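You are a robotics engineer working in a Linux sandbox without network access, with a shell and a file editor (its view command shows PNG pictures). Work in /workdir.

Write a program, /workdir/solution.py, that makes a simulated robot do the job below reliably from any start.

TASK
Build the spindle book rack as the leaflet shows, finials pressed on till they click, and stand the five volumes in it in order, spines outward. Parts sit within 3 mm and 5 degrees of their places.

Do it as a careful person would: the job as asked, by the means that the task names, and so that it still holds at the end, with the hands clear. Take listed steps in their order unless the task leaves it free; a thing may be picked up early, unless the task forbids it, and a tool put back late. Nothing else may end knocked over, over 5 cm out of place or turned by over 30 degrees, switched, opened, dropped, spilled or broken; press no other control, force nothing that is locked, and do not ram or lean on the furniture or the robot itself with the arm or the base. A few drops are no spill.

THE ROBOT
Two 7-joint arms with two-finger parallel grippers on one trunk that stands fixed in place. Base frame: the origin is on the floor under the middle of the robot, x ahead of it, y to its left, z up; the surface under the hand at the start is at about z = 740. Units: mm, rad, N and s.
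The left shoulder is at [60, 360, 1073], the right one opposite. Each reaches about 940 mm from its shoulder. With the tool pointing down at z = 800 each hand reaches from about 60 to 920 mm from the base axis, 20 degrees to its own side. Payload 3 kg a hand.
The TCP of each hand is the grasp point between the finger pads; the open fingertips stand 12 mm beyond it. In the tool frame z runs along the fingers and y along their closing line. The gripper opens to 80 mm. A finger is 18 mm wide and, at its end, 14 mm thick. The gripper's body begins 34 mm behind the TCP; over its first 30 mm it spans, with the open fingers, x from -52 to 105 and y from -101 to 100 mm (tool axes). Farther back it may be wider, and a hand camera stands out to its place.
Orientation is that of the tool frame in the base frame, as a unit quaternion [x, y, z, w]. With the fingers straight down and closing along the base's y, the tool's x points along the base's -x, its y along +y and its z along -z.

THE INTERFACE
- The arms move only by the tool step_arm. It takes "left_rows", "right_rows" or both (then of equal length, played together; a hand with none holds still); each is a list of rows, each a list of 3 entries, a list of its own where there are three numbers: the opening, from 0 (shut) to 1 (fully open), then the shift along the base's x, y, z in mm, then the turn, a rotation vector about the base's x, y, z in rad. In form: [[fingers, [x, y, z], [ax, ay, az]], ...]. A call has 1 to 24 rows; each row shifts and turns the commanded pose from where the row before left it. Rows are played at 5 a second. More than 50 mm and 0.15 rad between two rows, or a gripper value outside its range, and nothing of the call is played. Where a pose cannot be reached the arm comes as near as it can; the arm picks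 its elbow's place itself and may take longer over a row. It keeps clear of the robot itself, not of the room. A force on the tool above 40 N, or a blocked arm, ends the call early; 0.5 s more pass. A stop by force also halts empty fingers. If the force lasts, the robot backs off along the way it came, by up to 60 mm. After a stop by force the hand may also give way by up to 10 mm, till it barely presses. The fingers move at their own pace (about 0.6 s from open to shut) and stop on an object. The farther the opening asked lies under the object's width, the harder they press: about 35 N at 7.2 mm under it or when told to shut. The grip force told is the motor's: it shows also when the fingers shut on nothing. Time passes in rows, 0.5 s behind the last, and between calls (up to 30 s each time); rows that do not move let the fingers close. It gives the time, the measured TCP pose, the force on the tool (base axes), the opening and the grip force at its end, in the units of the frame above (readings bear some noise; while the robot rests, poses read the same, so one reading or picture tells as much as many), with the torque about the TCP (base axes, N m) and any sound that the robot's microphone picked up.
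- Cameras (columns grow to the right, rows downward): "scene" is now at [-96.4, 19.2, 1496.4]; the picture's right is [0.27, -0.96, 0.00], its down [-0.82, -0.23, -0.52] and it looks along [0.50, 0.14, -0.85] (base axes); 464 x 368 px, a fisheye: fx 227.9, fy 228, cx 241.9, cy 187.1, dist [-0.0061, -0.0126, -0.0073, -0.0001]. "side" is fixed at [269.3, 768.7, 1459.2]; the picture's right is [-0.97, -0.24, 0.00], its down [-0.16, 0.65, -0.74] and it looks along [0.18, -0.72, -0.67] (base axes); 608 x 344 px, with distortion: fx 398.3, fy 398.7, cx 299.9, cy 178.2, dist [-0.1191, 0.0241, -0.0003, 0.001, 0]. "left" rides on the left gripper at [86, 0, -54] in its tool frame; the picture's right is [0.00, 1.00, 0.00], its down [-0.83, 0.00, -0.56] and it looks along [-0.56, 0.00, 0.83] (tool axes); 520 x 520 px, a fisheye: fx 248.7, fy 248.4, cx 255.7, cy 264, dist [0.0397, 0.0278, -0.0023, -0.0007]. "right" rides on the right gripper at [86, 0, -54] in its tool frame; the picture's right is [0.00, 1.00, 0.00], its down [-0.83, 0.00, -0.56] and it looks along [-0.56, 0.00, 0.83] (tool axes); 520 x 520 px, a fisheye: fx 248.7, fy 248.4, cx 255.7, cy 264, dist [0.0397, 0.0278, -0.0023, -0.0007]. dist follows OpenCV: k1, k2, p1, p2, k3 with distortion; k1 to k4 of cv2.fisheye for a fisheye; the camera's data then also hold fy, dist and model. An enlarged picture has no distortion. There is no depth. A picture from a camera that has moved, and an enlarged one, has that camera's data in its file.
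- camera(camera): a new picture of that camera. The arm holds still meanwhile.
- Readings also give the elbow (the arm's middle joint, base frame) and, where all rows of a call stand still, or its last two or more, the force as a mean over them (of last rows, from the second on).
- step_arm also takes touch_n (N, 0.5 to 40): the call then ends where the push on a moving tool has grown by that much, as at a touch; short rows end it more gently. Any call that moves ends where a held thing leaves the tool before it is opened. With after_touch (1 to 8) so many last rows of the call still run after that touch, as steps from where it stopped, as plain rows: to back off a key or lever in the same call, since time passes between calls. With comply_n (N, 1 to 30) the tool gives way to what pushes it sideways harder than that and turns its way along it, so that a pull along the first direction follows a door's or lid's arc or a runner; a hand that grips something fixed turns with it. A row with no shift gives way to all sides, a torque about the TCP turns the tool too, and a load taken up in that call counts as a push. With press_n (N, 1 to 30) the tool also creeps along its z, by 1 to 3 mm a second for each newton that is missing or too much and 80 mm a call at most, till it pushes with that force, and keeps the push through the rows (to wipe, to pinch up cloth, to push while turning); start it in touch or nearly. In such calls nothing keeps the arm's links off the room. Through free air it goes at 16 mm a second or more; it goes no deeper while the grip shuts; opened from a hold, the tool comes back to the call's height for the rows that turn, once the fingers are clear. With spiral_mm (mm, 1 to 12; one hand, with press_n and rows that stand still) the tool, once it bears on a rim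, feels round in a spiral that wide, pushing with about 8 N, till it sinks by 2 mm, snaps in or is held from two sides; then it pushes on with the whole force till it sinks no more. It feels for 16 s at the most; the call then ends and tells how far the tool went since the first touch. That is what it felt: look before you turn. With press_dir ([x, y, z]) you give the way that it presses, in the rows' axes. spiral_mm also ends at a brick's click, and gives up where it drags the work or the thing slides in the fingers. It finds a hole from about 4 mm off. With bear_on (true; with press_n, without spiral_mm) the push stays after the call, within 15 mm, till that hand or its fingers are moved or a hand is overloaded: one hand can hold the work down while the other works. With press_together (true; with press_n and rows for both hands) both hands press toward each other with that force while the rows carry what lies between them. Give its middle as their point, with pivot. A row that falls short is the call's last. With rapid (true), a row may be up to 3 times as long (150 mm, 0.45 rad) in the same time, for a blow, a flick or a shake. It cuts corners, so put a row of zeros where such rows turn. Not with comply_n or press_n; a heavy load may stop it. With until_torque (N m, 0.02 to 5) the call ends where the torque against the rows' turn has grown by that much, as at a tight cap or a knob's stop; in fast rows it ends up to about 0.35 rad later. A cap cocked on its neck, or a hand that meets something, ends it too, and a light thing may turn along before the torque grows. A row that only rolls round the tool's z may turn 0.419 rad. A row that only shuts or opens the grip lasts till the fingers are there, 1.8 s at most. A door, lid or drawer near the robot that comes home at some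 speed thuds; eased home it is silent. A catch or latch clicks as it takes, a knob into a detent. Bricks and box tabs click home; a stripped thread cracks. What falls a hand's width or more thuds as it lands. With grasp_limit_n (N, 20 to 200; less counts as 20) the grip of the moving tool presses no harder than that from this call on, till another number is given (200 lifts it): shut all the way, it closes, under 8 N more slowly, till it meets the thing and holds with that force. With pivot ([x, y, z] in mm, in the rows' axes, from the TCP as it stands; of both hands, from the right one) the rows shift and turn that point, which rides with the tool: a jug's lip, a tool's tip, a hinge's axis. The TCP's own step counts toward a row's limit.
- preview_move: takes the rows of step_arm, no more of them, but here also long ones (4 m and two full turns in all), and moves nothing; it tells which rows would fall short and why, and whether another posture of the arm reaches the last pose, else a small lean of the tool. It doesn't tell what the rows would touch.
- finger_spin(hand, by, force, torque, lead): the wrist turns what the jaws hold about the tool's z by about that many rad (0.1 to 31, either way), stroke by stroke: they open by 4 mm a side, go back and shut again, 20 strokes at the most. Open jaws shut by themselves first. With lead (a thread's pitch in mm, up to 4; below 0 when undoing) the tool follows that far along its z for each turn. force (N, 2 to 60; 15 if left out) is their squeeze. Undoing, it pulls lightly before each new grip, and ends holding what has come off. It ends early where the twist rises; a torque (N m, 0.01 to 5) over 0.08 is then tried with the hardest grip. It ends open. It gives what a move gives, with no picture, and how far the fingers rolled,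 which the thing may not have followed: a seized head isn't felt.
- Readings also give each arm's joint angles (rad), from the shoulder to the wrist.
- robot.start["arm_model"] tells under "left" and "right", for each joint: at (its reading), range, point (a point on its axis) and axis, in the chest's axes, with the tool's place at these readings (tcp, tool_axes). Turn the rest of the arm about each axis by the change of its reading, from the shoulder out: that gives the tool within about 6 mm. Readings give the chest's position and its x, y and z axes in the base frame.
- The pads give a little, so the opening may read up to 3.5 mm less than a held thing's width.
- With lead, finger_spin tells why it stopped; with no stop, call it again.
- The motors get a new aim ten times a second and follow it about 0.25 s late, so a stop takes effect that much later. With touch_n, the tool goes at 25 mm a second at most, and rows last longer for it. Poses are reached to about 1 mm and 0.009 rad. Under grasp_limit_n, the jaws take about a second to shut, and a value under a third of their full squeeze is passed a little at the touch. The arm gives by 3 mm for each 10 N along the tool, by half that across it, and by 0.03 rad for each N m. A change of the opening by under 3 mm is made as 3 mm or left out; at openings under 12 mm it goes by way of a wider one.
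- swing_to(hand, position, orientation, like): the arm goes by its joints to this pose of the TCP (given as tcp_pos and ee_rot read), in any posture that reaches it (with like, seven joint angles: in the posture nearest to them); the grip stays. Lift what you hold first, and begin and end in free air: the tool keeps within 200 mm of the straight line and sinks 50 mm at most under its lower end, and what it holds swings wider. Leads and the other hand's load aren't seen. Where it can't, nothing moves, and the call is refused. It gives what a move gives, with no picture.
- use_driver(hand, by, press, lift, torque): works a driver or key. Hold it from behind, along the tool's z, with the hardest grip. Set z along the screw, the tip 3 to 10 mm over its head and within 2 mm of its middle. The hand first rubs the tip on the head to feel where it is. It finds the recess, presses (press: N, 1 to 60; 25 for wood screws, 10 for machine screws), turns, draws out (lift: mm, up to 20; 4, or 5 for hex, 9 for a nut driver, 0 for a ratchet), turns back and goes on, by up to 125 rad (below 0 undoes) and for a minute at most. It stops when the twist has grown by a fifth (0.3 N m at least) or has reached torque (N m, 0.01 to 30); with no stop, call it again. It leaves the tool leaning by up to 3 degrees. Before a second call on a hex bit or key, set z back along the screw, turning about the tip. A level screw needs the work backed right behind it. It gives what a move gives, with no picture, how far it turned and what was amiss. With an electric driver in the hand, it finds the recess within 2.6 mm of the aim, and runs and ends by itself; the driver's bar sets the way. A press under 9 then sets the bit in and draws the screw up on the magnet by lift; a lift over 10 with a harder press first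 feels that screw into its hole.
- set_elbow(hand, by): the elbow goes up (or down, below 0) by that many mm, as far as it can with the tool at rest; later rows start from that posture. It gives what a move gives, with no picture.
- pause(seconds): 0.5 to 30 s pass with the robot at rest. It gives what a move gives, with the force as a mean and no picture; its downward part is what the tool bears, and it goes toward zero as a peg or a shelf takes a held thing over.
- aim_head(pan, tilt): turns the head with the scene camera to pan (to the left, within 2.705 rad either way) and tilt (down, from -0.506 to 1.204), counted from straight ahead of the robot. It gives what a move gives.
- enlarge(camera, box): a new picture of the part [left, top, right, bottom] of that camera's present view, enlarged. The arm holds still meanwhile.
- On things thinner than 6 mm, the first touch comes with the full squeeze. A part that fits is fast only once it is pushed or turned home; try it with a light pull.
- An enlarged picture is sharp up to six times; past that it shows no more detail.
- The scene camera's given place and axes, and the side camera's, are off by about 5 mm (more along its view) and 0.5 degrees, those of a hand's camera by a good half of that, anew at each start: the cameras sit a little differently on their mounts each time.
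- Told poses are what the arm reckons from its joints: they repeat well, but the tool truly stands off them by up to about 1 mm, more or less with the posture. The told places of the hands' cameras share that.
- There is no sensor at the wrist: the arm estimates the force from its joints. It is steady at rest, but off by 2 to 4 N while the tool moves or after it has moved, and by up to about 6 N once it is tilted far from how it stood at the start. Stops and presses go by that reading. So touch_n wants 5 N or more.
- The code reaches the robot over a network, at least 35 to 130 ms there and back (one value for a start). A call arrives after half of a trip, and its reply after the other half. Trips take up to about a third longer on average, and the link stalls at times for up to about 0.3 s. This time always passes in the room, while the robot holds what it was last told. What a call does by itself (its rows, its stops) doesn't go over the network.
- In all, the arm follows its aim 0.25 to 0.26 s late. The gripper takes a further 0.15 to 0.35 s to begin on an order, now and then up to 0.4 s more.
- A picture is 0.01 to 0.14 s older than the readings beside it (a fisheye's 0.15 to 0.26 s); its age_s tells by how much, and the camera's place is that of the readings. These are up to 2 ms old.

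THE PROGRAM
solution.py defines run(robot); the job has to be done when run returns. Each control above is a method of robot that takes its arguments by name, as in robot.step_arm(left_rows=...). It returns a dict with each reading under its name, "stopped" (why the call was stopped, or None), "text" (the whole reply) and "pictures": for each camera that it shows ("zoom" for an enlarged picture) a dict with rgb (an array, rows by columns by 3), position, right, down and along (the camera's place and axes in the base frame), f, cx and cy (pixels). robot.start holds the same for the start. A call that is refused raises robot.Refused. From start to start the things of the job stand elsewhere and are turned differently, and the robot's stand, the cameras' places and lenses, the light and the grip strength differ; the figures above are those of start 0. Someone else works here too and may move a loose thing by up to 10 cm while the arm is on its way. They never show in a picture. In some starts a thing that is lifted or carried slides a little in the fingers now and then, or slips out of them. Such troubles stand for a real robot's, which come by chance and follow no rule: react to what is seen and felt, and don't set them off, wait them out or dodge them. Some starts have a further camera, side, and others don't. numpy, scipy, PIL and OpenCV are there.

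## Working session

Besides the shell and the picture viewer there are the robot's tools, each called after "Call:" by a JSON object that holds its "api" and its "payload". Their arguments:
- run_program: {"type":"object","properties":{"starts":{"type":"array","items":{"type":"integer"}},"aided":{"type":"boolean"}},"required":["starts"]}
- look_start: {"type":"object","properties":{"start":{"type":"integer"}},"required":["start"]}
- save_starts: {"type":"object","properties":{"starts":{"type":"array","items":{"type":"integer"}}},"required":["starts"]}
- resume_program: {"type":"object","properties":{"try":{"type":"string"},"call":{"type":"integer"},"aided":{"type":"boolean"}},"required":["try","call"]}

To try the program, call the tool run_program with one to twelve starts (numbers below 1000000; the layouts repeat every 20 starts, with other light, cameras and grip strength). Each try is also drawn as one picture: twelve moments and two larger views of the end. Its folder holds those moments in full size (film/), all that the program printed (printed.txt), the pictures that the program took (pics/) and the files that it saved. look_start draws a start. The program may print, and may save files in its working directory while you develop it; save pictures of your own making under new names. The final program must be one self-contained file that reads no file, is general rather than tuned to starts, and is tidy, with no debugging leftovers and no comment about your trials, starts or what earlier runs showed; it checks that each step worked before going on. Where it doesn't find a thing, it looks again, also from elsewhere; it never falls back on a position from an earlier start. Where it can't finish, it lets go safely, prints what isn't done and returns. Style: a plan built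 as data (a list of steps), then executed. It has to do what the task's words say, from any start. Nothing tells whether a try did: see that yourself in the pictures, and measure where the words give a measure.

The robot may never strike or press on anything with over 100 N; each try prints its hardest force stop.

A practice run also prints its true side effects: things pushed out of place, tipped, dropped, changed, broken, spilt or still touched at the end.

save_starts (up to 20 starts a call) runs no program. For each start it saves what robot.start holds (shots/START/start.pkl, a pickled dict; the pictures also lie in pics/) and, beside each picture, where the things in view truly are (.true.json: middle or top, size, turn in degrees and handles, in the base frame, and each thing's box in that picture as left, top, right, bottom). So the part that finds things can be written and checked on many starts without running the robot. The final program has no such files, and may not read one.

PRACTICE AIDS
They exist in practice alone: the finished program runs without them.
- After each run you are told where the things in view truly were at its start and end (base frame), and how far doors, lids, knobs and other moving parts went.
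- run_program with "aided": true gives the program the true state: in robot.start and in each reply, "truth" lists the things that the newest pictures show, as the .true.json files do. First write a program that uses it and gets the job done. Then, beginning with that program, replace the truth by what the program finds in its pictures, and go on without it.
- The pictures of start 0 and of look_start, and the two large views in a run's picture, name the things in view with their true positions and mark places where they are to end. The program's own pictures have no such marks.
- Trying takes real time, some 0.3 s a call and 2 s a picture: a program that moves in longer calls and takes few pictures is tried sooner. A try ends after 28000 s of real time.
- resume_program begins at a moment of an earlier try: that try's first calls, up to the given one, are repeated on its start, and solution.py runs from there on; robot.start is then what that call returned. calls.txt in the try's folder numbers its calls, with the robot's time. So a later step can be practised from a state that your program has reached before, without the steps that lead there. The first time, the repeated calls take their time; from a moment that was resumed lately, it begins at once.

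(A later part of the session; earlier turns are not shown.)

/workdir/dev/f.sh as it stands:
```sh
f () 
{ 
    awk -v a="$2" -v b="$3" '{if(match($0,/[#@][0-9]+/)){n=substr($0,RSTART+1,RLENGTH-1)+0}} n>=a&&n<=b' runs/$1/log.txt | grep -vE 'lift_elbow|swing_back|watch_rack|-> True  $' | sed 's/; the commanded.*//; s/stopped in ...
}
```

```bash
cd /workdir && cat dev/src/55_plan.py
```

```text
# ---------------------------------------------------------------- planning

TAKE_PLAY, LEAVE_PLAY = 9.0, 6.0  # how much wider than the part the jaws stand to take it and to leave it
LOOK_RISE = 40.0
HOOK_PLAY = 3.0
ROLL_HOLD = 5.0  # how far a fingertip reaches over a rail's edge to roll it
CLEAR_HEIGHTS = (TABLE + 155, TABLE + 200)  # over the rack, and over the books in it


@dataclass
class Way:
    """One way to take a part or to leave it, with the tool's pose for that."""
    cost: float
    hand: Hand = None
    grip: Grip = None
    tool: np.ndarray = None
    target: np.ndarray = None
    release: float = 0.0


NO_WAY = Way(np.inf)


def cheapest(ways):
    return min(ways, key=lambda way: way.cost, default=NO_WAY)


def above(tools, height):
    """Tool poses that far back along the way they come in: from above, and square to the closing line."""
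    raised = np.array(tools)
    raised[..., :3, 3] += height * unit(Z - raised[..., 2:3, 1] * raised[..., :3, 1])
    return raised


def rate(hand, tools, opening, obstacles):
    """How awkward each of these tool poses is when it is reached from above; infinite if it cannot be."""
    shape, tools = tools.shape[:-2], tools.reshape(-1, 4, 4)
    body, obstacles = PALM + fingers(opening), obstacles + hand.other_arm
    roll = np.abs(tools[:, 2, 1])
    costs = np.where((body.lowest(tools) > TABLE - 1) & (roll < 0.55), 0.0, np.inf)
    for pose, cost in hand.setbacks:
        turned = np.degrees(length(tools[:, :3, :3] - pose[:3, :3]).max(1))
        apart = np.maximum(turned, length(tools[:, :2, 3] - pose[:2, 3]))
        costs += np.where(apart < 10, cost, np.where(apart < 35, min(cost, 6) / 2, 0))
    for lift in (0, 15, 30, 45, 65, 90):
        open_ = np.isfinite(costs)
        gaps = body.gaps(above(tools[open_], lift), obstacles, 12.0)
        costs[open_] = np.maximum(costs[open_], np.where(gaps > hand.clearance, (12 - gaps) ** 2 / 20, np.inf))
    for lift in (0, 140):
        open_ = np.isfinite(costs)
        if open_.any():
            angles, spare = hand.kinematics.solve(shift(z=lift) @ tools[open_])
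            gaps = hand.kinematics.link_gaps(angles, obstacles)
            strain = (20 * np.maximum(0.55 - spare, 0) ** 2 + 0.1 * (angles[:, 4] ** 2 + angles[:, 6] ** 2)
                      + np.maximum(35 - gaps, 0) / 20)
            costs[open_] += np.where((spare > 0.1) & (gaps > 8), strain, np.inf)
    return (costs + 10 * roll + length(tools[:, :2, 3] - hand.kinematics.shoulder[:2]) / 400).reshape(shape)


def rate_grips(hand, grips, places, play, obstacles):
    """The tool's pose for each grip on a part at each of the places, and how awkward it is."""
    tools = np.array([places @ grip.pose for grip in grips])
    costs, widths = np.zeros(tools.shape[:-2]), np.array([grip.width for grip in grips])
    for width in set(widths):
        costs[widths == width] = rate(hand, tools[widths == width], min(width + play, 80), obstacles)
    return tools, costs


def ways_to_take(world, hand, thing, poses=None, grips=None):
    """For each grip, the best way to take the thing where it is; or, for each of other poses, those ways."""
    kind, grips = thing.kind, grips or thing.kind.grips
    places = np.array([thing.pose] if poses is None else poses)
    turns = np.eye(4)[None] if kind.shape.turned and places[0, 2, 2] < 0.7 else kind.turns()
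    tools, costs = rate_grips(hand, grips, places[:, None] @ turns, TAKE_PLAY, world.obstacles(thing))
    ways = [[Way(cost.min() + grip.cost, hand, grip, tool[cost.argmin()], place @ turns[cost.argmin()])
             for grip, cost, tool in zip(grips, costs[:, k], tools[:, k])] for k, place in enumerate(places)]
    return ways[0] if poses is None else ways


def ways_to_seat(world, hand, seat, thing=None, grips=None):
    """For each grip, the best way to let a part down into its seat."""
    kind, grips = KINDS[seat.part], grips or KINDS[seat.part].grips
    targets = world.rack @ seat.pose @ kind.turns()
    lifts = np.array([shift(z=release) for release in kind.releases])
    yielding = map(world.seated, VOLUME_SEATS if seat in VOLUME_SEATS else ())
    tools, costs = rate_grips(hand, grips, lifts[:, None] @ targets, LEAVE_PLAY, world.obstacles(thing, *yielding))
    costs += 0.15 * np.array(kind.releases)[:, None]
    best = [np.unravel_index(cost.argmin(), cost.shape) for cost in costs]
    return [Way(cost[i, j], hand, grip, tool[i, j], targets[j], kind.releases[i])
            for grip, cost, tool, (i, j) in zip(grips, costs, tools, best)]


def fingertips(tilt):
    """The tool's pose with the lowest edge of its fingertips level with the origin."""
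    return pointing((0, 0, 9 * abs(np.sin(np.radians(tilt)))), 0, tilt) @ shift(z=-12)


def way_to_touch(hands, tools, opening, touched, obstacles, motions=()):
    """The best of these tool poses at which only the fingers touch some boxes; they are then to make these motions."""
    tools = np.array(tools)
    leans = np.degrees(np.arccos(np.clip(-tools[:, 2, 2], -1, 1)))
    awkward = np.where(PALM.gaps(tools, touched) > 3, leans / 5, np.inf)
    ways = []
    for hand in hands:
        costs = rate(hand, np.array([tools, *(motion @ tools for motion in motions)]), opening, obstacles).max(0) + awkward
        ways.append(Way(costs.min(), hand, Grip(np.eye(4), opening), tools[costs.argmin()]))
    return cheapest(ways)


def way_to_press(world, hands, thing):
    """The best way to set the shut fingers on the top of a thing; on a short rail, toward its lap."""
    top = [*apply(thing.pose, 28 * X * (thing.kind.shape is SHORT_RAIL))[:2], thing.boxes.corners()[:, 2].max()]
    tools = [flat(*top, yaw) @ fingertips(tilt) for yaw in range(0, 360, 15) for tilt in (0, -10, -20, -30)]
    return way_to_touch(hands, tools, 0, thing.boxes, world.obstacles(thing))


def hooks(edge, depth, play):
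    """Tool poses with the fingers that deep behind an edge, whose x points away from the thing, and leaning over it."""
    return [edge @ flat(play + depth * np.tan(lean) + 9 * np.cos(lean), 0, -depth, yaw) @ fingertips(sign * np.degrees(lean))
            for yaw, sign in ((0, -1), (180, 1)) for lean in np.radians(range(0, 51, 5))]


def prods(edge, depth, play):
    """Tool poses with the back of one shut finger that deep behind such an edge."""
    return [edge @ flat(play + 14.5, 0, -depth, yaw) @ fingertips(tilt) for yaw in (90, -90) for tilt in range(-30, 41, 10)]


def top_edges(thing):
    """A frame on each upper edge of the box round a thing, with x outward, and the edge's length."""
    axis = min(thing.pose[:3, :3].T, key=lambda axis: abs(axis[2]))
    for yaw in range(0, 360, 45 if thing.kind.shape is FINIAL else 90):
        facing = turn(Z, np.degrees(np.arctan2(axis[1], axis[0])) + yaw)
        x, y, z = thing.kind.shape.boxes.at(inverse(facing) @ thing.pose).corners().T
        yield facing @ shift(x.max(), (y.max() + y.min()) / 2, z.max()), np.ptp(y)


def take_costs(world, hands, thing, poses):
    """How awkward it is to take the thing at each of these poses, by any grip."""
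    grips = [grip for _, grips in thing.stages() for grip in grips]
    return np.min([[cheapest(ways).cost for ways in ways_to_take(world, hand, thing, poses, grips)] for hand in hands], 0)


def can_take(world, hands, thing):
    return take_costs(world, hands, thing, [thing.pose])[0] < np.inf


def way_to_push(world, hands, thing):
    """How to push a thing over the table or the base, or off what else it lies on, to where it can be taken."""
    boxes, obstacles = thing.kind.shape.boxes, world.obstacles(thing)
    tight = min(4.0, boxes.gaps(thing.pose, obstacles)[0] - 2)
    fall = shift(z=0.0 if world.over_rack(thing) else min(0.0, TABLE - boxes.lowest(thing.pose)))
    ways = []
    for edge, span in top_edges(thing):
        goals = np.array([shift(*-far * edge[:3, 0]) @ thing.pose for far in range(10, 230, 10)])
        goals = goals[np.minimum.accumulate(boxes.gaps(goals, obstacles)) > tight]
        goals = goals[boxes.gaps(fall @ goals, obstacles) > -1]
        good = world.bears(boxes, goals) & (take_costs(world, hands, thing, fall @ goals) < 12) if len(goals) else []
        goal = next((goal for goal, before, there in zip(goals[1:], good, good[1:]) if before and there), None)
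        for depth, play, squeeze in ((10, 3, 0), (6, 1.5, 0), (3, 0, 0), (3, 0, 2.5)) if goal is not None else ():
            motions = [shift(*share * (where(goal) - where(thing.pose))) for share in (0.25, 0.5, 0.75, 1)]
            for tools, opening in ((hooks(edge, depth, play), float(np.clip(span - 40, 0, 80))), (prods(edge, depth, play), 0)):
                way = way_to_touch(hands, tools, opening, thing.boxes, obstacles.grown(-squeeze), motions)
                way.cost, way.target = way.cost + distance(goal, thing.pose) / 20 + 30 / depth + 4 * squeeze, goal
                ways.append(way)
    return cheapest(ways)


def way_to_roll(world, hands, thing):
    """How to set a fingertip on an upper edge of a rolled rail, to drag it over toward its foot; the target is that edge."""
    obstacles, ways = world.obstacles(thing), []
    for edge, span in top_edges(thing) if thing in world.lying() else ():
        drag = shift(*20 * edge[:3, 0])
        if span > 50 and edge[:3, 0] @ thing.pose[:3, 2] < 0.5 and thing.boxes.gaps(drag, obstacles)[0] > 0:
            tools = [edge @ flat(-ROLL_HOLD - 25, 0, 0, yaw) @ fingertips(tilt) for yaw in (90, -90) for tilt in (0, -10, -20, -30)]
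            ways.append(way_to_touch(hands, tools, 50, thing.boxes, obstacles, [shift(z=-10) @ drag]))
            ways[-1].target = edge
    return cheapest(ways)


def far_side(rack):
    """The rack's frame, turned such that its y points away from the robot."""
    return rack if rack[0, 1] > 0 else rack @ turn(Z, 180)


def way_to_draw(world, hands, goal):
    """The best way to set the open fingers behind the base, to draw it to goal."""
    for depth, play in ((13, HOOK_PLAY), (10, 2), (7, 1.5), (4, 1)):
        tools = hooks(far_side(world.rack) @ flat(0, 72.6, 34, 90), depth, play)
        way = way_to_touch(hands, tools, 80, BASE.boxes.at(world.rack), world.obstacles(BASE), [goal @ inverse(world.rack)])
        if way.cost < np.inf:
            break
    return way


def direct_way(world, hands, thing, seat):
    """The best way to take the thing such that the same grip also seats it."""
    ways = []
    for hand in hands:
        takes = [way for way in ways_to_take(world, hand, thing) if way.cost < np.inf]
        if takes:
            for take, leave in zip(takes, ways_to_seat(world, hand, seat, thing, [way.grip for way in takes])):
                take.cost += leave.cost
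                ways.append(take)
    return cheapest(ways)


def shortlist(ways_of, hands):
    """Each hand's two best ways."""
    return [way for hand in hands for way in sorted(ways_of(hand), key=lambda way: way.cost)[:2] if way.cost < np.inf]


def way_to_shift(world, later, hands, thing, rest, grips, sequels):
    """How to take the thing by one of the grips, and where to leave it in that rest, such that in the later world it
    can be taken as one of the sequels needs."""
    kind = thing.kind
    takes = shortlist(lambda hand: ways_to_take(world, hand, thing, grips=grips), hands)
    if not takes:
        return NO_WAY, NO_WAY
    yaws = np.arange(0, kind.period if rest is UPRIGHT else 360, 15 if kind.shape is LONG_RAIL else 30)
    spots = world.spots[np.argsort(length(world.spots - where(later.rack)[:2] + (220, 0)))]
    poses = np.array([flat(*spot, TABLE, yaw) @ rest for spot in spots for yaw in yaws])
    poses = poses[world.bears(kind.shape.boxes, poses)]
    gaps = kind.shape.boxes.gaps(poses, world.obstacles(thing) + later.obstacles(thing))
    poses = np.concatenate([poses[gaps > 38], poses[(gaps > 12) & (gaps <= 38)]])
    for first in range(0, len(poses), 120):
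        some = poses[first:first + 120]
        onward = np.min([[ways[0].cost + way.cost for ways in ways_to_take(later, way.hand, thing, some, [way.grip])]
                         for way in sequels], 0)
        pairs = [(take.cost + leave.cost + cost, take, leave) for take in takes
                 for (leave,), cost in zip(ways_to_take(world, take.hand, thing, some, [take.grip]), onward)]
        cost, take, leave = min(pairs, key=lambda pair: pair[0])
        if cost < np.inf:
            return take, leave
    return NO_WAY, NO_WAY


def detour(world, later, hands, thing, seat):
    """How to take the thing now and where to leave it, so that in the later world it can be taken and seated;
    or else how to get it a stage nearer to that."""
    sequels = shortlist(lambda hand: ways_to_seat(later, hand, seat, thing), hands)
    for rest, grips in thing.kind.stages if sequels else ():
        take, leave = way_to_shift(world, later, hands, thing, rest, grips, sequels)
        if take.cost < np.inf:
            return take, leave
        sequels = [Way(grip.cost, hand, grip) for hand in hands for grip in grips]
    return NO_WAY, NO_WAY


def way_to_lay(world, hands, thing):
    """How to take a rolled rail, and where to leave it on the same face, with room to both sides of it."""
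    (rest, grips), = thing.stages()
    return way_to_shift(world, world, hands, thing, rest, grips, [Way(0.0, hand, Grip(grips[0].pose, 70)) for hand in hands])


def blockers(world, hands, thing):
    """The parts that have to come out of the rack again for a thing in it to be taken, or else to be pushed clear;
    the last fitted comes first."""
    def frees(out, push):
        opened = copy.copy(world)
        opened.things = [other for other in world.things if other not in out]
        return way_to_push(opened, hands, thing).cost < np.inf if push else can_take(opened, hands, thing)

    seats = DIVIDER_SEATS if any(map(world.seated, FINIAL_SEATS)) else SEATS
    out = [world.seated(seat) for seat in seats if world.seated(seat)]
    for push in (False, True):
        if "volume" in thing.part or frees([], push):
            break
        if frees(out, push):
            for part in list(out):
                under = [other for other in out[:out.index(part)] if other.part not in ("divider", part.part)]
                if not under and frees([other for other in out if other is not part], push):
                    out.remove(part)
            return out[::-1]
    return []


def rack_path(start, goal):
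    """Poses of the rack as it slides from start to goal."""
    count = int(distance(start, goal) / 5 + angle(start, goal)) + 1
    return np.array([flat(*(where(start) + share * (where(goal) - where(start))),
                          heading(start) + share * wrap(heading(goal) - heading(start)))
                     for share in np.arange(1, count + 1) / count])


def first_seat(world, thing):
    return next(seat for seat in SEATS if seat.part == thing.part and not world.seated(seat))


def roomy_pose(world, hands):
    """A pose of the rack, near the present one, at which the hands have room at every empty seat and loose part."""
    fixed = world.holders.boxes + world.backdrop
    tight = min(5.0, BASE.boxes.gaps(world.rack, fixed)[0] - 1)
    empty = sorted((seat for seat in SEATS if not world.seated(seat)), key=lambda seat: seat.part != "long rail")
    due = min(empty, key=SEATS.index)

    def gettable(thing, pose):
        now = world.before(due, pose, thing)
        return (can_take(now, hands, thing) or can_take(world.before(first_seat(world, thing), pose, thing), hands, thing)
                or way_to_push(now, hands, thing).cost < np.inf)

    def roomy(seat, pose, limit):
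        limit += 4 * (seat.part != "long rail")
        return any(cheapest(ways_to_seat(world.before(seat, pose), hand, seat)).cost < limit for hand in hands)

    far = far_side(world.rack)
    moves = {(ahead * drift, -ahead, 0, np.clip(-wrap(heading(far), 90), -1, 1) * ahead * twist)
             for ahead in range(0, 190, 10) for drift in (0, -0.2, 0.2) for twist in (0, 0.1)}
    poses = [far @ flat(*move) @ inverse(far) @ world.rack for move in sorted(moves, key=lambda move: np.abs(move) @ (4, 1, 0, 4))]
    poses = [pose for pose in poses if BASE.boxes.gaps(rack_path(world.rack, pose), fixed).min() >= tight]
    trapped = [thing for thing in world.lying() if not gettable(thing, world.rack) and gettable(thing, shift(z=-1000))]
    for freed, limit in itertools.product((trapped, []), (6.0, np.inf)):
        for pose in poses:
            if all(gettable(thing, pose) for thing in freed) and all(roomy(seat, pose, limit) for seat in empty):
                return pose
    raise Trouble("there is no room for the hands at the rack")


def routes(hand, goal, obstacles, front):
    """Ways from where the hand is to goal, as legs of poses: up, across and down, turning well short of x = front."""
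    between, body = hand.kinematics.between, hand.body()

    def raised(pose, height):
        return shift(z=max(0.0, height - body.lowest(pose))) @ pose

    def drawn_back(pose, back):
        return shift(min(0.0, front - back - pose[0, 3])) @ pose

    def free(legs, margins):
        poses = np.array([pose for leg in legs for pose in leg])
        if any((body.gaps(np.array(leg), obstacles) < margin).any() for leg, margin in zip(legs, margins)):
            return False
        angles, spare = hand.kinematics.solve(poses)
        return spare.min() > 0.02 and hand.kinematics.link_gaps(angles, obstacles).min() > 0

    start = hand.pose
    tight = min(10.0, body.gaps(np.array([start, goal]), obstacles).min() - 1)
    legs = [between(start, goal, 15)]
    if distance(start, goal) < 70 and angle(start, goal) < 25 and free(legs, [tight]):
        yield legs
    for margin, back, height in itertools.product((20, 6), (-1000, 130, 200, 270), CLEAR_HEIGHTS):
        over = [raised(start, height), raised(goal, height)]
        stops = [over[0], drawn_back(over[0], back), drawn_back(over[1], back), over[1]]
        across = [raised(pose, height) for a, b in zip(stops, stops[1:]) for pose in between(a, b, 14 if hand.load else 35)]
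        legs = [between(start, over[0], 25), across, between(over[1], goal, 20)]
        if free(legs, [min(tight, 0), min(margin, body.gaps(np.array(over), obstacles).min() - 1), min(tight, 0)]):
            yield legs
```

```bash
cd /workdir && sed -n 1,330p dev/src/60_job.py
```

```text
# ---------------------------------------------------------------- doing the job

TRIES = 14


class Job:
    def __init__(self, robot):
        self.robot = robot
        self.hands = [Hand(robot, "right"), Hand(robot, "left")]
        self.world = World()

    # ------------------------------------------------------------ moving

    def straighten(self, hand):
        """Brings an arm whose elbow has strayed back into its usual posture, as far as there is room for that."""
        if hand.strays():
            hand.lift_elbow()
        if hand.strays():
            body, obstacles = hand.body(), self.world.obstacles(hand.load)
            up = shift(z=max(0.0, CLEAR_HEIGHTS[1] - body.lowest(hand.pose)))
            swing = up @ hand.kinematics.forward(np.linspace(hand.angles, hand.posture(), 12))[0]
            if body.gaps(swing, obstacles).min() > 30 and hand.reaches([up @ hand.pose]):
                hand.line(up @ hand.pose)
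                hand.swing_back()

    def move(self, hand, goal):
        """Brings the hand to goal by a free way."""
        front = self.world.leaflet[0, 3] if self.world.leaflet is not None else np.inf
        for legs in routes(hand, goal, self.world.obstacles(hand.load) + hand.other_arm, front):
            if len(legs) == 1 or hand.reaches(sum(legs, [])):
                break
        else:
            hand.give_up(goal, f"the {hand.name} hand finds no free way")
        stopped = (hand.play([pose for leg in legs[:-1] for pose in leg + leg[-1:]])
                   or distance(hand.pose, goal) + angle(hand.pose, goal) > 3 and not hand.feel_to(goal, 20, 12, 3))
        if stopped:
            hand.give_up(goal, f"the {hand.name} hand was stopped on its way", 5)

    def park(self, hand):
        if distance(hand.pose, hand.home) > 20:
            self.straighten(hand)
            self.move(hand, hand.home)
            self.straighten(hand)

    def travel(self, hand, goal):
        """Brings the hand to goal, with the other one out of its way."""
        self.park(self.hands[hand is self.hands[0]])
        self.straighten(hand)
        self.move(hand, goal)

    def look_from(self, hand, x, y, z):
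        self.travel(hand, hand.upright_at((x, y, z)))
        return hand.look()

    # ------------------------------------------------------------ looking round

    def find_base(self):
        hand = self.hands[0]
        for x, y in ((400, -40), (520, 60), (400, 200), (520, -200)):
            found = find_rack(self.world, [self.look_from(hand, x, y, 1080)], WHOLE_TABLE, 2.5)
            if found.support > SEEN:
                self.world.rack = found.pose
                return
        raise Trouble("the base is not to be seen")

    def calibrate(self, hand):
        x, y, _ = where(self.world.rack)
        station = hand.upright_at((min(x - 60, 620), y, 980))
        base_views, finger_views = [], []
        for roll, opening in ((0, 80), (80, 24), (160, 52)):
            hand.set_fingers(opening)
            self.travel(hand, station @ turn(Z, hand.side * roll))
            base_views.append(hand.look(BASE.boxes.grown(15).at(self.world.rack).corners()))
            finger_views.append((hand.look(fingers(hand.gap)[::3].grown(8).at(hand.pose).corners()), hand.gap))
        found = calibrate_camera(hand, self.world.rack, base_views, finger_views)
        if found.support < 0.65:
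            raise Trouble(f"the {hand.name} camera could not be calibrated")
        self.world.rack = found.pose

    def tour(self, hand):
        """Views of the hand's side of the table."""
        x, y, _ = where(self.world.rack)
        hand.set_fingers(80)
        stations = ([(-20, 20), (-130, 90), (-10, 260), (-240, 150)] if hand.side > 0 else
                    [(-20, -20), (-130, -90), (-10, -250), (-20, -440), (-200, -420), (-240, -150)])
        return [self.look_from(hand, x + dx, y + dy, 1000) for dx, dy in stations]

    def survey(self):
        world = self.world = World()
        self.find_base()
        tours = []
        for hand in self.hands:
            self.calibrate(hand)
            tours.append(self.tour(hand))
        right, left = tours
        for part in ("divider", "spindle"):
            world.things += [Thing(part, pose) for pose in find_holder(world, right, part)]
        world.things += name_volumes(world, left, find_holder(world, left, "volume"), table_tint(world, left))
        find_backdrop(world, right[:3] + left[:2])
        find_missing(world, right + left)
        find_spots(world, right + left, table_tint(world, right + left))

    def look_round(self):
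        """Checks all that is known of the loose parts, and looks for those that are missing."""
        world = self.world
        views = [view for hand in self.hands for view in self.tour(hand)]
        for thing in world.lying():
            if fit(thing.kind.shape, thing.pose, views, (1.5, 1.5, 1.5, 1, 1, 1), world.screens(thing)).support < GLIMPSED:
                world.lose(thing)
        find_missing(world, views)

    def views_of(self, boxes):
        """Enlarged views of what lies in these boxes, from several sides."""
        x, y, _ = boxes.middle()
        hand, views = self.hands[bool(y > self.world.rack[1, 3])], []
        hand.set_fingers(80)
        for dx, dy in ((-60, 0), (30, -110), (90, 0), (30, 110)):
            with contextlib.suppress(Trouble):
                self.travel(hand, hand.upright_at((min(x + dx, self.world.leaflet[0, 3] - 70), y + dy, 1010)))
                views.append(hand.look(boxes.corners()))
        if len(views) < 2:
            raise Trouble("the hand does not get a view")
        return views

    def examine_rails(self):
        """Finds out which way round each loose short rail lies."""
        for thing in self.world.loose("short rail"):
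            if not thing.examined:
                found = match_short_rail(thing.pose, self.views_of(thing.boxes.grown(12)), self.world.screens(thing))
                self.confirm(thing, found)
                thing.examined = True

    def confirm(self, thing, found):
        """Takes a thing to lie as it was found, unless it is not to be seen there."""
        unmoved = distance(found.pose, thing.pose) < 2.5
        if found.support < (GLIMPSED if unmoved or self.world.over_rack(thing) else SEEN):
            self.world.lose(thing)
            raise Trouble(f"the {thing.part} is not where it was")
        thing.pose = found.pose

    def search(self, lost, reach):
        """Looks for a lost part within reach of where it was, and makes sure of it from close by."""
        world, shape = self.world, lost.kind.shape
        low, high = around(shift(*lost.boxes.middle()), reach)
        views = self.views_of(Boxes.spanning((low[0], high[0], low[1], high[1], TABLE, TABLE + 90)))
        for thing in world.loose():
            if world.lodged(thing) and length(thing.boxes.middle()[:2] - lost.boxes.middle()[:2]) < 120:
                find_leaning(world, views, thing)
        for match in find_fallen(world, views, lost.kind, (low, high))[:3]:
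            if match.support > 0.3:
                close = self.views_of(shape.boxes.grown(12).at(match.pose))
                found = best(match_fallen(shape, match.pose @ guise, close, world.screens(), doubt)
                             for guise in lost.kind.guises() for doubt in (0.3, 1))
                if found.support > GLIMPSED and world.holds_up(shape.boxes, found, 4):
                    return world.add(lost.part, levelled(shape, found.pose))

    def recover(self, count):
        """Gets the hands clear after a trouble, and finds out how things stand."""
        world = self.world
        for hand in self.hands:
            hand.settle()
            if hand.dropped():
                hand.load.pose = hand.load_pose()
                world.lose(hand.load)
                hand.load = None
            if not hand.load and hand.opening == 0:
                hand.set_fingers(hand.gap + TAKE_PLAY)
            if hand.body().gaps(hand.pose, world.obstacles(hand.load))[0] < 10:
                hand.rise(LOOK_RISE)
        if len(world.spots) and not any(hand.load for hand in self.hands):
            for thing in world.lost[::-1]:
                if world.missing(thing.part):
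                    self.search(thing, 110 + 40 * (count % 3))
            if any(map(world.missing, KINDS)):
                self.look_round()
            world.lost = [thing for thing in world.lost if world.missing(thing.part)]

    def attempt(self, step, *arguments):
        """Does a step of the plan; after a trouble it takes stock and tries again."""
        for hand in self.hands:
            hand.setbacks.clear()
        for count in range(1, TRIES + 1):
            for hand in self.hands:
                hand.clearance = np.interp(count, (3, 7), (2, -1))
            try:
                if count > 1:
                    self.recover(count - 2)
                return step(self, *arguments)
            except (Trouble, self.robot.Refused):
                if count == TRIES:
                    raise

    # ------------------------------------------------------------ taking and leaving

    def sight(self, hand, thing):
        """Measures a thing from close by."""
        shape, screens = thing.kind.shape, self.world.screens(thing)
        views = [hand.look(thing.boxes.grown(12).corners())]
        rolls = shape is FINIAL and thing.pose[2, 2] < 0.7
        self.confirm(thing, match_finial(thing.pose, views, screens) if rolls else match_resting(shape, thing.pose, views, screens))

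    def approach(self, thing, way, opening):
        """Brings the hand close over a thing, and gives the way's tool pose for where the thing is then seen."""
        hand, planned = way.hand, thing.pose
        hand.set_fingers(opening)
        self.travel(hand, above(way.tool, LOOK_RISE * (2 if thing.kind.shape is LONG_RAIL else 1)))
        self.sight(hand, thing)
        tool = thing.pose @ inverse(planned) @ way.tool
        if distance(tool, way.tool) > 5 or angle(tool, way.tool) > 12:
            raise Trouble(f"the {thing.part} lies otherwise than it did")
        hand.line(above(tool, 25))
        return tool

    def grasp(self, thing, way):
        """Shuts the jaws on a thing where it stands."""
        hand, thing.pose = way.hand, way.target
        tool = self.approach(thing, way, way.grip.width + TAKE_PLAY)
        if not hand.feel_to(tool, 8, 8, 2):
            hand.give_up(tool, f"the fingers met something on their way to the {thing.part}", 3)
        hand.width = way.grip.width
        hand.set_fingers(0)
        if not -3.5 < hand.gap - hand.width < 2:
            self.world.lose(thing)
            hand.give_up(tool, f"the jaws missed the {thing.part}", 3)

    def take(self, thing, way):
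        hand = way.hand
        self.grasp(thing, way)
        miss = inverse(hand.pose) @ thing.pose @ way.grip.pose  # the jaws leave only the part of it that lies along them
        miss = frame(where(miss) * (1, 0, 1), spin(rotvec(miss[:3, :3]) * Y))
        hand.load, hand.held, hand.knocked = thing, miss @ inverse(way.grip.pose), False
        hand.source = Way(0.0, hand, tool=hand.pose, target=thing.pose)
        if hand.line(above(hand.pose, 25), 8):
            raise Trouble(f"the {thing.part} did not come along")

    def let_go(self, hand):
        thing = hand.load
        thing.pose, hand.load = hand.load_pose(), None
        hand.set_fingers(hand.width + LEAVE_PLAY)
        hand.rise(max(LOOK_RISE, thing.boxes.corners()[:, 2].max() + 10 - fingers(hand.gap).lowest(hand.pose)))
        return thing

    def set_down(self, way):
        hand = way.hand
        self.travel(hand, shift(z=25) @ way.tool)
        hand.look()
        hand.line(shift(z=-1) @ way.target @ inverse(hand.held), 4, touch_n=6)
        thing = self.let_go(hand)
        thing.pose = way.target
        self.sight(hand, thing)

    def relocate(self, thing, take, leave):
        self.take(thing, take)
        self.set_down(leave)

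    def empty_hands(self):
        for hand in self.hands:
            if hand.load:
                self.set_down(hand.source)

    # ------------------------------------------------------------ the rack

    def measure_rack(self, views, about=np.eye(4), enough=0.33):
        """Fits the rack to the views, most closely at the pose about in its own frame; gives whether it is there."""
        world = self.world
        firm = [seat for seat in SEATS if seat not in VOLUME_SEATS]
        start = shift(z=TABLE - world.rack[2, 3]) @ world.rack @ about
        found = fit(world.rack_shape(firm).at(inverse(about)), start, views, (2, 2, 0.6, 0, 0, 0.8),
                    world.screens(BASE, *map(world.seated, firm)))
        if found.support > enough:
            world.move_rack(found.pose @ inverse(about))
        return found.support > enough

    def watch_rack(self, hand):
        """Looks whether the rack stands where it stood, and else for where it has gone."""
        world, before = self.world, self.world.rack
        views = [hand.look()]
        if not self.measure_rack(views, enough=SEEN):
            found = find_rack(world, views, around(before, 130))
            for dx, dy in ((-130, 0), (-40, 100), (-40, -100)):
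                if found.support < (GLIMPSED if distance(found.pose, before) < 5 else SEEN):
                    views.append(self.look_from(hand, *where(before)[:2] + (dx, dy), 1080))
                    found = find_rack(world, views, around(before, 130))
            if found.support < GLIMPSED:
                raise Trouble("the rack is not to be seen")
            if distance(found.pose, before) + angle(found.pose, before) > 6:
                world.move_rack(found.pose)
            self.measure_rack(views)
        return len(views) == 1 and distance(before, world.rack) < 5 and angle(before, world.rack) < 2

    def draw_rack(self, goal):
        world = self.world
        way = way_to_draw(world, self.hands, goal)
        if way.cost == np.inf:
            raise Trouble("there is no room for the fingers behind the base")
        hand, hook = way.hand, inverse(world.rack) @ way.tool
        hand.set_fingers(80)
        self.travel(hand, shift(z=100) @ way.tool)
        if not self.watch_rack(hand):
            raise Trouble("the rack is not where it was")
        self.move(hand, shift(z=25) @ world.rack @ hook)
        if not hand.feel_to(world.rack @ hook, 5, 8, 4):
            raise Trouble("the fingers met something behind the base")
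        tools = rack_path(world.rack, shift(-HOOK_PLAY - 6) @ goal) @ hook
        hand.play(list(tools), touch_n=35)
        world.move_rack(shift(HOOK_PLAY + 5) @ flat(*where(hand.pose @ inverse(hook))[:2], TABLE, heading(goal)))
        hand.line(shift(HOOK_PLAY + 2) @ hand.pose)
        hand.rise(100)
        self.watch_rack(hand)

    def push(self, thing, way):
        """Pushes a thing over the table with the fingers behind it."""
        hand, motion = way.hand, way.target @ inverse(thing.pose)
        tool = self.approach(thing, way, way.grip.width)
        if not hand.feel_to(tool, 3, 6, 2.5):
            hand.give_up(tool, f"the fingers did not get behind the {thing.part}", 3)
        start = hand.pose
        hand.line(motion @ start, 8, touch_n=15)
        thing.pose = shift(*where(hand.pose)[:2] - where(start)[:2]) @ thing.pose
        hand.rise(LOOK_RISE)
        self.sight(hand, thing)

    def roll(self, thing, way):
        """Rolls a rail onto its next face: a fingertip bears on its edge and follows that down, as its foot slips back."""
        hand, edge, height = way.hand, inverse(thing.pose) @ way.target, way.target[2, 3] - TABLE
        tool = self.approach(thing, way, way.grip.width)
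        if not hand.feel_to(tool, 3, 6, 2.5):
            hand.give_up(tool, f"the finger did not get onto the {thing.part}", 3)
        pivot = thing.pose @ edge @ shift(z=-height)
        arc = np.array([apply(pivot @ turn(Y, swing), (-ROLL_HOLD, 0, height)) for swing in (0, 0, *range(0, 71, 7))])
```

```bash
cd /workdir && sed -n 331,620p dev/src/60_job.py
```

```text
        hand.play([shift(*point - arc[0] - 3 * Z) @ tool for point in arc], touch_n=20)
        thing.pose = pivot @ shift(-8) @ turn(Y, 90) @ inverse(pivot) @ thing.pose
        hand.rise(LOOK_RISE + 10)
        self.sight(hand, thing)

    def right(self, thing):
        """Gets a rolled rail a face nearer to its foot; gives whether that was done."""
        if way_to_roll(self.world, self.hands, thing).cost == np.inf:
            take, leave = way_to_lay(self.world, self.hands, thing)
            if take.cost < np.inf:
                self.relocate(thing, take, leave)
        way = way_to_roll(self.world, self.hands, thing)
        if way.cost < np.inf:
            self.roll(thing, way)
        return way.cost < np.inf

    def put_within_reach(self, thing, later, seat):
        """Moves a thing such that, in the later world, it can be taken to this seat; gives whether that was done."""
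        world = self.world
        if thing.rolled:
            return self.right(thing)
        if not world.lodged(thing) and not can_take(world, self.hands, thing):
            way = way_to_push(world, self.hands, thing)
            if way.cost < np.inf:
                self.push(thing, way)
        take, leave = detour(world, later, self.hands, thing, seat)
        if take.cost < np.inf:
            self.relocate(thing, take, leave)
        return take.cost < np.inf

    def clear(self, goal):
        """Moves the loose parts that the rack will run into on its way to goal, or hide there."""
        world = self.world
        for thing in 2 * world.lying():
            seat = first_seat(world, thing)
            later = world.before(seat, goal, thing)
            in_path = BASE.boxes.gaps(rack_path(world.rack, goal), thing.boxes).min() < 10
            now, then = (take_costs(some, self.hands, thing, [thing.pose])[0] for some in (world, later))
            if in_path or then >= max(8, now + 2):
                self.put_within_reach(thing, later, seat)

    def make_room(self):
        """Sees to it that the hands will have room at every seat and every loose part."""
        self.empty_hands()
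        self.examine_rails()
        for _ in range(4):
            goal = roomy_pose(self.world, self.hands)
            self.clear(goal)
            if distance(goal, self.world.rack) < 1:
                return
            self.draw_rack(goal)

    # ------------------------------------------------------------ fitting the parts

    def fetch(self, seat):
        """Takes a part for this seat, first of all one that lies on the rack, and gives the hand that holds it."""
        world = self.world
        self.examine_rails()
        things = [thing for thing in world.loose(seat.part) if world.over_rack(thing)]
        if not things and not shortlist(lambda hand: ways_to_seat(world, hand, seat), self.hands):
            self.make_room()
        things = things or world.loose(seat.part)
        if not things:
            raise Trouble(f"no {seat.part} is to be seen")
        for _ in range(5):
            way, thing = min(((direct_way(world, self.hands, thing, seat), thing) for thing in things),
                             key=lambda pair: pair[0].cost)
            if way.cost < np.inf:
                self.take(thing, way)
                return way.hand
            if not any(self.put_within_reach(thing, world, seat) for thing in things):
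                break
        if any(thing in world.lying() for thing in things):
            self.make_room()
        raise Trouble(f"the {seat.part} cannot be got at")

    def bring(self, hand, seat):
        """Carries the load to above its seat, and gives the way to let it down."""
        world, thing = self.world, hand.load
        for _ in range(3):
            way = cheapest(ways_to_seat(world, hand, seat, thing, [Grip(inverse(hand.held), hand.width)]))
            if way.cost == np.inf:
                self.empty_hands()
                raise Trouble(f"there is no room for the hand at the {seat.name}")
            way.target = inverse(world.rack) @ way.target
            height = max(CLEAR_HEIGHTS[seat in VOLUME_SEATS] - hand.body().lowest(way.tool), thing.kind.mouth + 25)
            self.travel(hand, shift(z=height) @ way.tool)
            if self.watch_rack(hand):
                return way
        raise Trouble("the rack does not stay in its place")

    def over(self, hand, way, height):
        """The tool's pose that holds the load that far over its seat."""
        return shift(z=height) @ self.world.rack @ way.target @ inverse(hand.held)

    def misplacement(self, hand, way):
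        """The load's pose, counted from its seat."""
        return inverse(self.world.rack @ way.target) @ hand.load_pose()

    def look_at_mouth(self, hand, way):
        kind = hand.load.kind
        return hand.look(kind.shape.boxes.grown(14).at(self.world.rack @ way.target @ shift(z=kind.mouth)).corners())

    def measure_pin(self, views, seat):
        """Shifts the rack to where the views show the pin of this finial's seat; gives whether they do."""
        world = self.world
        found = fit(PIN, world.rack @ seat.pose, views, (2.5, 2.5, 1, 0, 0, 0))
        if found.support > GLIMPSED:
            world.move_rack(found.pose @ inverse(seat.pose))
        return found.support > GLIMPSED

    def aim(self, hand, seat, way):
        """Brings the load squarely over the mouth of its seat."""
        world, mouth = self.world, hand.load.kind.mouth
        self.move(hand, self.over(hand, way, mouth + 16))
        sides = []
        if seat in RAIL_SEATS + FINIAL_SEATS:
            for aside in (-25, 25):
                pose = self.over(hand, way, mouth + 16) @ shift(y=aside)
                if hand.body().gaps(pose, world.obstacles(hand.load))[0] > 6:
                    hand.line(pose)
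                    sides.append(self.look_at_mouth(hand, way))
            hand.line(self.over(hand, way, mouth + 16))
        for height in (8, 5, 5):
            views = sides + [self.look_at_mouth(hand, way)]
            if not (self.measure_pin(views, seat) if seat in FINIAL_SEATS else self.measure_rack(views, seat.pose)):
                raise Trouble("the rack is not where it was")
            error = self.misplacement(hand, way)
            if height == 5 and length(error[:2, 3]) < 0.8 and angle(error, np.eye(4)) < 1.2:
                break
            hand.line(self.over(hand, way, mouth + height))

    def insert(self, hand, way):
        """Feels the load into its seat, and gives whether it went in. A rail may tip in the jaws instead. Once a short
        one is on both pins it is drawn outward and to the front, for the shoulders of the lap joint to pass each other."""
        kind, outward = hand.load.kind, np.sign(way.target[0, 3])
        drawn = self.world.rack[:2, :2] @ (2 * outward, -2.3) * (kind.shape is SHORT_RAIL)
        for aside in [(0, 0)] + [far * side[:2] for far in (1.5, 3) for side in (X, -X, Y, -Y)]:
            target = shift(*aside) @ self.over(hand, way, 0)
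            hand.line(shift(z=kind.mouth + 2) @ target)
            hand.play([shift(*drawn * (z < 11.5), z) @ target for z in np.linspace(kind.mouth, way.release, 7)], touch_n=14)
            if kind.shape in (LONG_RAIL, SHORT_RAIL):
                hand.knocked = True
                self.look_at_mouth(hand, way)
            error = self.misplacement(hand, way)
            highest = apply(error, [-56 * X, 56 * X])[:, 2].max()
            if highest < max(0.6 * kind.mouth, way.release + 3.5) and angle(error, np.eye(4)) < 3.5:
                return True
        return False

    def shelve(self, hand, way):
        """Feels a volume into its bay and lets it down, leaning it so that the finger gets past the volume to its left."""
        mouth = hand.load.kind.mouth
        for aside in (0, 2, -2, 4, -4):
            place = self.world.rack @ way.target @ shift(aside)
            hand.line(place @ shift(z=mouth + 2) @ inverse(hand.held))
            if not hand.line(place @ shift(z=26) @ inverse(hand.held), 4, touch_n=10):
                break
            hand.rise(5)
        else:
            return False
        for lean in (1, 2):
            tool = place @ shift(-0.4 * lean) @ turn(Y, lean) @ inverse(hand.held)
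            hand.line(shift(z=24) @ tool)
            hand.line(shift(z=0.5) @ tool, 4, touch_n=8)
            if hand.pose[2, 3] - tool[2, 3] < 5:
                break
        return True

    def push_on(self, hand, way):
        """Feels a finial onto its pin, along the camera's line of sight, and pushes it home; gives whether it went on."""
        mouth, target = hand.load.kind.mouth, self.over(hand, way, 0)
        sight = unit(np.cross(target[:3, 1], Z))
        for off in (0, 1.3, -1.3, 2.6, -2.6, 3.9, -3.9):
            tool = shift(*off * sight) @ target
            hand.line(shift(z=mouth + 3) @ tool)
            hand.line(tool, 2, touch_n=7)
            if hand.pose[2, 3] - target[2, 3] < 3.2:
                hand.line(shift(z=-11) @ tool, 1.5, touch_n=28)
                return True
            hand.rise(target[2, 3] + mouth + 3 - hand.pose[2, 3])
        return False

    def inspect(self, hand, seat):
        """The pose of the part in this seat, counted from its place; None if it is not seen there."""
        world, thing = self.world, self.world.seated(seat)
        view = hand.look(thing.kind.shape.boxes.grown(25).at(thing.pose).corners())
        self.measure_rack([view], seat.pose)
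        if seat in VOLUME_SEATS:
            found = fit(thing.kind.shape, thing.pose, [view], (1.5, 3, 1, 0.5, 1.5, 1), world.screens(thing))
        else:
            found = refit(thing.kind.shape, thing.pose, [view], (1.5, 3, 3, 3, 3, 1), [shift(z=z) for z in (0, 6, 12)],
                          world.screens(thing))
        return inverse(thing.pose) @ found.pose if found.support > GLIMPSED else None

    def place(self, seat):
        """Puts a part into this seat, and gives whether it plainly sits right. A lap joint hides that from view."""
        if any(hand.load and hand.load.part != seat.part for hand in self.hands):
            self.empty_hands()
        hand = next((hand for hand in self.hands if hand.load), None) or self.fetch(seat)
        clicks = hand.clicks
        lower = self.push_on if seat in FINIAL_SEATS else self.shelve if seat in VOLUME_SEATS else self.insert
        for _ in range(2):
            way = self.bring(hand, seat)
            self.aim(hand, seat, way)
            if lower(hand, way):
                break
            hand.rise(20)
        else:
            self.empty_hands()
            raise Trouble(f"the {seat.name} does not go in")
        thing = self.let_go(hand)
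        thing.seat, thing.pose = seat, self.world.rack @ seat.pose
        plain = hand.clicks > clicks if seat in FINIAL_SEATS else seat.part != "short rail"
        return plain and seat.holds(self.inspect(hand, seat))

    def press(self, seat):
        """Presses a part home with the shut fingers. Gives how much too high it is felt to sit, and how it is seen."""
        world, thing = self.world, self.world.seated(seat)
        way = way_to_press(world, self.hands, thing)
        if way.cost == np.inf:
            raise Trouble(f"there is no room to press on the {seat.name}")
        hand, tool = way.hand, inverse(world.rack) @ way.tool
        hand.set_fingers(0)
        self.travel(hand, shift(z=LOOK_RISE) @ way.tool)
        self.watch_rack(hand)
        self.move(hand, shift(z=LOOK_RISE) @ world.rack @ tool)
        self.inspect(hand, seat)
        tool = world.rack @ tool
        hand.line(shift(z=20) @ tool)
        hand.line(shift(z=-14) @ tool, 2, touch_n=32 if seat in FINIAL_SEATS else 12)
        felt = hand.pose[2, 3] - tool[2, 3]
        hand.line(shift(z=LOOK_RISE) @ tool)
        return felt, self.inspect(hand, seat)

    def install(self, seat):
        """Sees to it that this seat has its part, and that the part sits right."""
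        world = self.world
        if not world.seated(seat) and self.place(seat):
            return
        thing, (felt, seen) = world.seated(seat), self.press(seat)
        if -6 < felt < 2.8 and (seat not in VOLUME_SEATS or seen is None or seat.holds(seen)):
            return
        if felt <= -6 or seen is None:
            world.lose(thing)
            raise Trouble(f"the {seat.name} is not in its place")
        if seat not in FINIAL_SEATS or length(seen[:2, 3]) > 7:  # pulling at a finial on its pin would wreck the rack
            thing.seat, thing.pose, thing.examined = None, thing.pose @ seen, False
        raise Trouble(f"the {seat.name} does not sit right")

    def dig_out(self, thing):
        """Gets a thing that lies in the rack back onto the table, and first the fitted parts that are in the way.
        One that is due next and can be taken is left there."""
        world = self.world
        out = blockers(world, self.hands, thing)
        due = next(seat for seat in SEATS if not world.seated(seat))
        for part in out + [thing] if out or thing.part != due.part else ():
            self.empty_hands()
            seat, part.seat = part.seat or first_seat(world, part), None
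            if not self.put_within_reach(part, world.before(seat, world.rack, part), seat):
                raise Trouble(f"the {part.part} cannot be got out of the rack")

    def build_up_to(self, seat):
        """Fills this seat, and before it those whose parts had to come out again."""
        world = self.world
        for thing in world.loose():
            if world.over_rack(thing) and not any(thing is hand.load for hand in self.hands):
                self.dig_out(thing)
        for due in SEATS[:SEATS.index(seat) + 1]:
            if due is seat or not world.seated(due):
                self.install(due)

    def withdraw(self):
        self.empty_hands()
        for hand in self.hands:
            self.park(hand)

    def abandon(self):
        """Puts any load back, or else down on what lies under it, and takes the hands away."""
        with contextlib.suppress(Trouble, self.robot.Refused):
            self.attempt(Job.withdraw)
        for hand in self.hands:
            with contextlib.suppress(Trouble, self.robot.Refused):
                if hand.load:
                    hand.line(shift(z=TABLE - hand.body().lowest(hand.pose)) @ hand.pose, 5, touch_n=6)
                    self.let_go(hand)
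```

```bash
cd /workdir && . dev/f.sh; grep -n "install volume\|FINAL volume\|FINAL" runs/061_start338/log.txt | head -40; awk '/install volume 4/,/install volume 5/' runs/061_start338/log.txt | cut -c1-200; grep FINAL runs/061_start329/log.txt; cat dev/books.py
```

```text
458:#779 install volume 1
479:#810 install volume 2
500:#841 install volume 3
523:#875 install volume 4
544:#906 install volume 5
566:FINAL divider 1 [0.1, -0.1, 0.0] 0
567:FINAL divider 2 [-0.0, -0.0, 0.0] 0
568:FINAL divider 3 [0.8, 0.1, 0.0] 0
569:FINAL divider 4 [0.7, 0.1, 0.0] 0
570:FINAL back left spindle [-0.6, -0.3, 0.0] 0
571:FINAL back right spindle [0.6, 1.4, 0.0] 0
572:FINAL front left spindle [0.3, 0.6, 0.0] 0
573:FINAL front right spindle [1.6, 0.3, 0.0] 0
574:FINAL back rail [0.1, 0.1, 0.0] 0
575:FINAL left rail [0.3, 0.8, 0.0] 0
576:FINAL right rail [0.6, 1.4, 0.0] 0
577:FINAL volume 1 [0.6, 1.9, 0.0] 0
578:FINAL volume 2 [0.5, 2.0, 0.0] 0
579:FINAL volume 3 [0.4, 0.0, 0.0] 0
580:FINAL volume 4 [2.1, 3.2, 0.0] 0
#875 install volume 4
 #875 grasp green volume(713.6,199.6,746.0|-89.8) Way[left c5.6 [714.0, 200.0, 883.0] yaw0 lean[-0.0, 15.0] rel0.0]
  resting @881 s0.85 d[0.1, -0.2, 0.5] r[0.0, 0.0, -0.1]
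  -> None gap23.8 
 #885 bring left volume 4
  #888 watch_rack left
   load @890 s0.88 d[0.1, -0.3, -0.1] r[0.0, 0.0, 0.0] T[0.5, -0.6, -0.4] y-0 t0
   re_rack @890 s0.73 d[1.0, -0.2, -0.0] r[0.0, 0.0, -0.2] T[-1.0, 1.8, 0.8] y-0 t0
   -> True  
  -> Way[left c2.0 [638.0, -20.0, 912.0] yaw-3 lean[0.0, 15.0] rel1]  
 #890 aim left volume 4 Way[left c2.0 [638.0, -20.0, 912.0] yaw-3 lean[0.0, 15.0] rel1]
  load @895 s0.87 d[-0.1, -0.0, 0.3] r[-0.0, -0.0, -0.0] T[0.4, -0.7, -0.9] y-0 t0
  re_rack @895 s0.65 d[-0.7, 0.0, 0.3] r[0.0, 0.0, 0.1] T[-1.0, 1.1, 0.4] y-0 t0
  load @898 s0.88 d[-0.1, 0.0, 0.0] r[0.0, -0.0, -0.0] T[0.3, -0.1, -1.2] y-0 t0
  re_rack @898 s0.63 d[-0.0, -0.4, 0.1] r[0.0, 0.0, 0.0] T[-0.6, 1.1, 0.7] y-0 t0
 #898 shelve left Way[left c2.0 [638.0, -20.0, 912.0] yaw-3 lean[0.0, 15.0] rel1]
  -> True F[0.4, -0.6, -0.8] gap23.8 
 #904 inspect left volume 4
  re_rack @906 s0.61 d[-0.0, 0.0, 0.1] r[0.0, 0.0, -0.0] T[-0.6, 1.1, 0.7] y-0 t0
  inspect @906 s0.85 d[0.1, 1.6, 0.2] r[0.1, 0.2, 0.0] T[1.5, -1.1, -0.1] y-0 t0
  -> (0.1,1.6,0.2|0.0)  
#906 install volume 5
FINAL divider 1 [-1.3, 0.0, 0.0] 0
FINAL divider 2 [-0.6, -0.6, 0.0] 0
FINAL divider 3 [0.3, -0.3, 0.0] 0
FINAL divider 4 [0.1, -0.0, 0.0] 0
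FINAL back left spindle [-0.6, -1.2, 0.0] 0
FINAL back right spindle [-0.5, -0.8, 0.0] 0
FINAL front left spindle [-0.5, -1.2, 0.0] 0
FINAL front right spindle [-0.5, -0.8, 0.0] 0
FINAL back rail [-1.0, -1.0, 0.0] 0
FINAL left rail [-1.5, -1.2, 0.0] 0
FINAL right rail [-0.5, -0.7, 0.0] 0
FINAL volume 1 [-2.8, -0.6, 0.0] 0
FINAL volume 2 [-2.9, 0.7, 0.0] 0
FINAL volume 3 [-1.2, -1.0, 0.0] 0
FINAL volume 4 [-0.3, -0.7, 0.0] 0
import glob,re,sys,numpy as np
np.set_printoptions(precision=2,suppress=True,linewidth=150)
rows=[]
for f in sorted(sum((glob.glob(f'/workdir/runs/{a}*/log.txt') for a in sys.argv[1:]),[])):
    B={};k=None
    for l in open(f):
        m=re.match(r'#\d+ install volume (\d)',l)
        if m:k=int(m[1])
        if k and ' grasp ' in l:B[k]=dict(d=[],hand='left' in l,way=re.search(r'yaw\S+ lean\S+ \S+',l)[0])
        m=re.search(r'(load|inspect|re_rack) @\d+ s\S+ d\[(\S+), (\S+), (\S+)\] r\[(\S+), (\S+), (\S+)\](?: T\[(\S+), (\S+), (\S+)\])?',l)
        if m and k in B:
            v=[float(x) if x else np.nan for x in m.groups()[1:]]
            if m[1]=='load':B[k]['d'].append(v)
            elif m[1]=='inspect':B[k]['i']=v
            elif 'i' not in B[k] and 'sh' not in B[k]:B[k]['r']=v
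        if k in B and ' shelve ' in l:B[k]['sh']=re.search(r'yaw\S+ lean\S+ \S+',l)[0]
        m=re.match(r'FINAL volume (\d) \[(\S+), (\S+), (\S+)\]',l)
        if m and int(m[1]) in B and abs(float(m[2]))<9:
            b=B[int(m[1])];d=np.array(b['d'])
            rows.append([int(m[1]),b['hand'],float(m[2]),float(m[3]),d[:,1].sum(),d[0,1],d[:,2].sum(),d[:,3].sum(),d[-1,6],b['r'][6],b['i'][0],b['i'][1]])
            if '-v' in sys.argv and np.hypot(*rows[-1][2:4])>2:print(f.split('/')[-2][-3:],np.array(rows[-1]),b['sh'])
a=np.array(rows);print('k hand Fx Fy sumdy dy0 sumdz sumrx Tload Track ix iy',len(a));print('mean',a.mean(0));print('sd  ',a.std(0));print('corr Fy',np.corrcoef(a.T)[3]);print('corr Fx',np.corrcoef(a.T)[2])
for k in range(1,5):print(k,a[a[:,0]==k][:,2:4].mean(0),a[a[:,0]==k][:,2:4].std(0))
print('sd Fy+sumdy',(a[:,3]+a[:,4]).std(),(a[:,3]+a[:,4]).mean(),'Fy-iy',(a[:,3]-a[:,11]).std(),(a[:,3]-a[:,11]).mean(),'Fx-ix',(a[:,2]-a[:,10]).std(),(a[:,2]-a[:,10]).mean())
```

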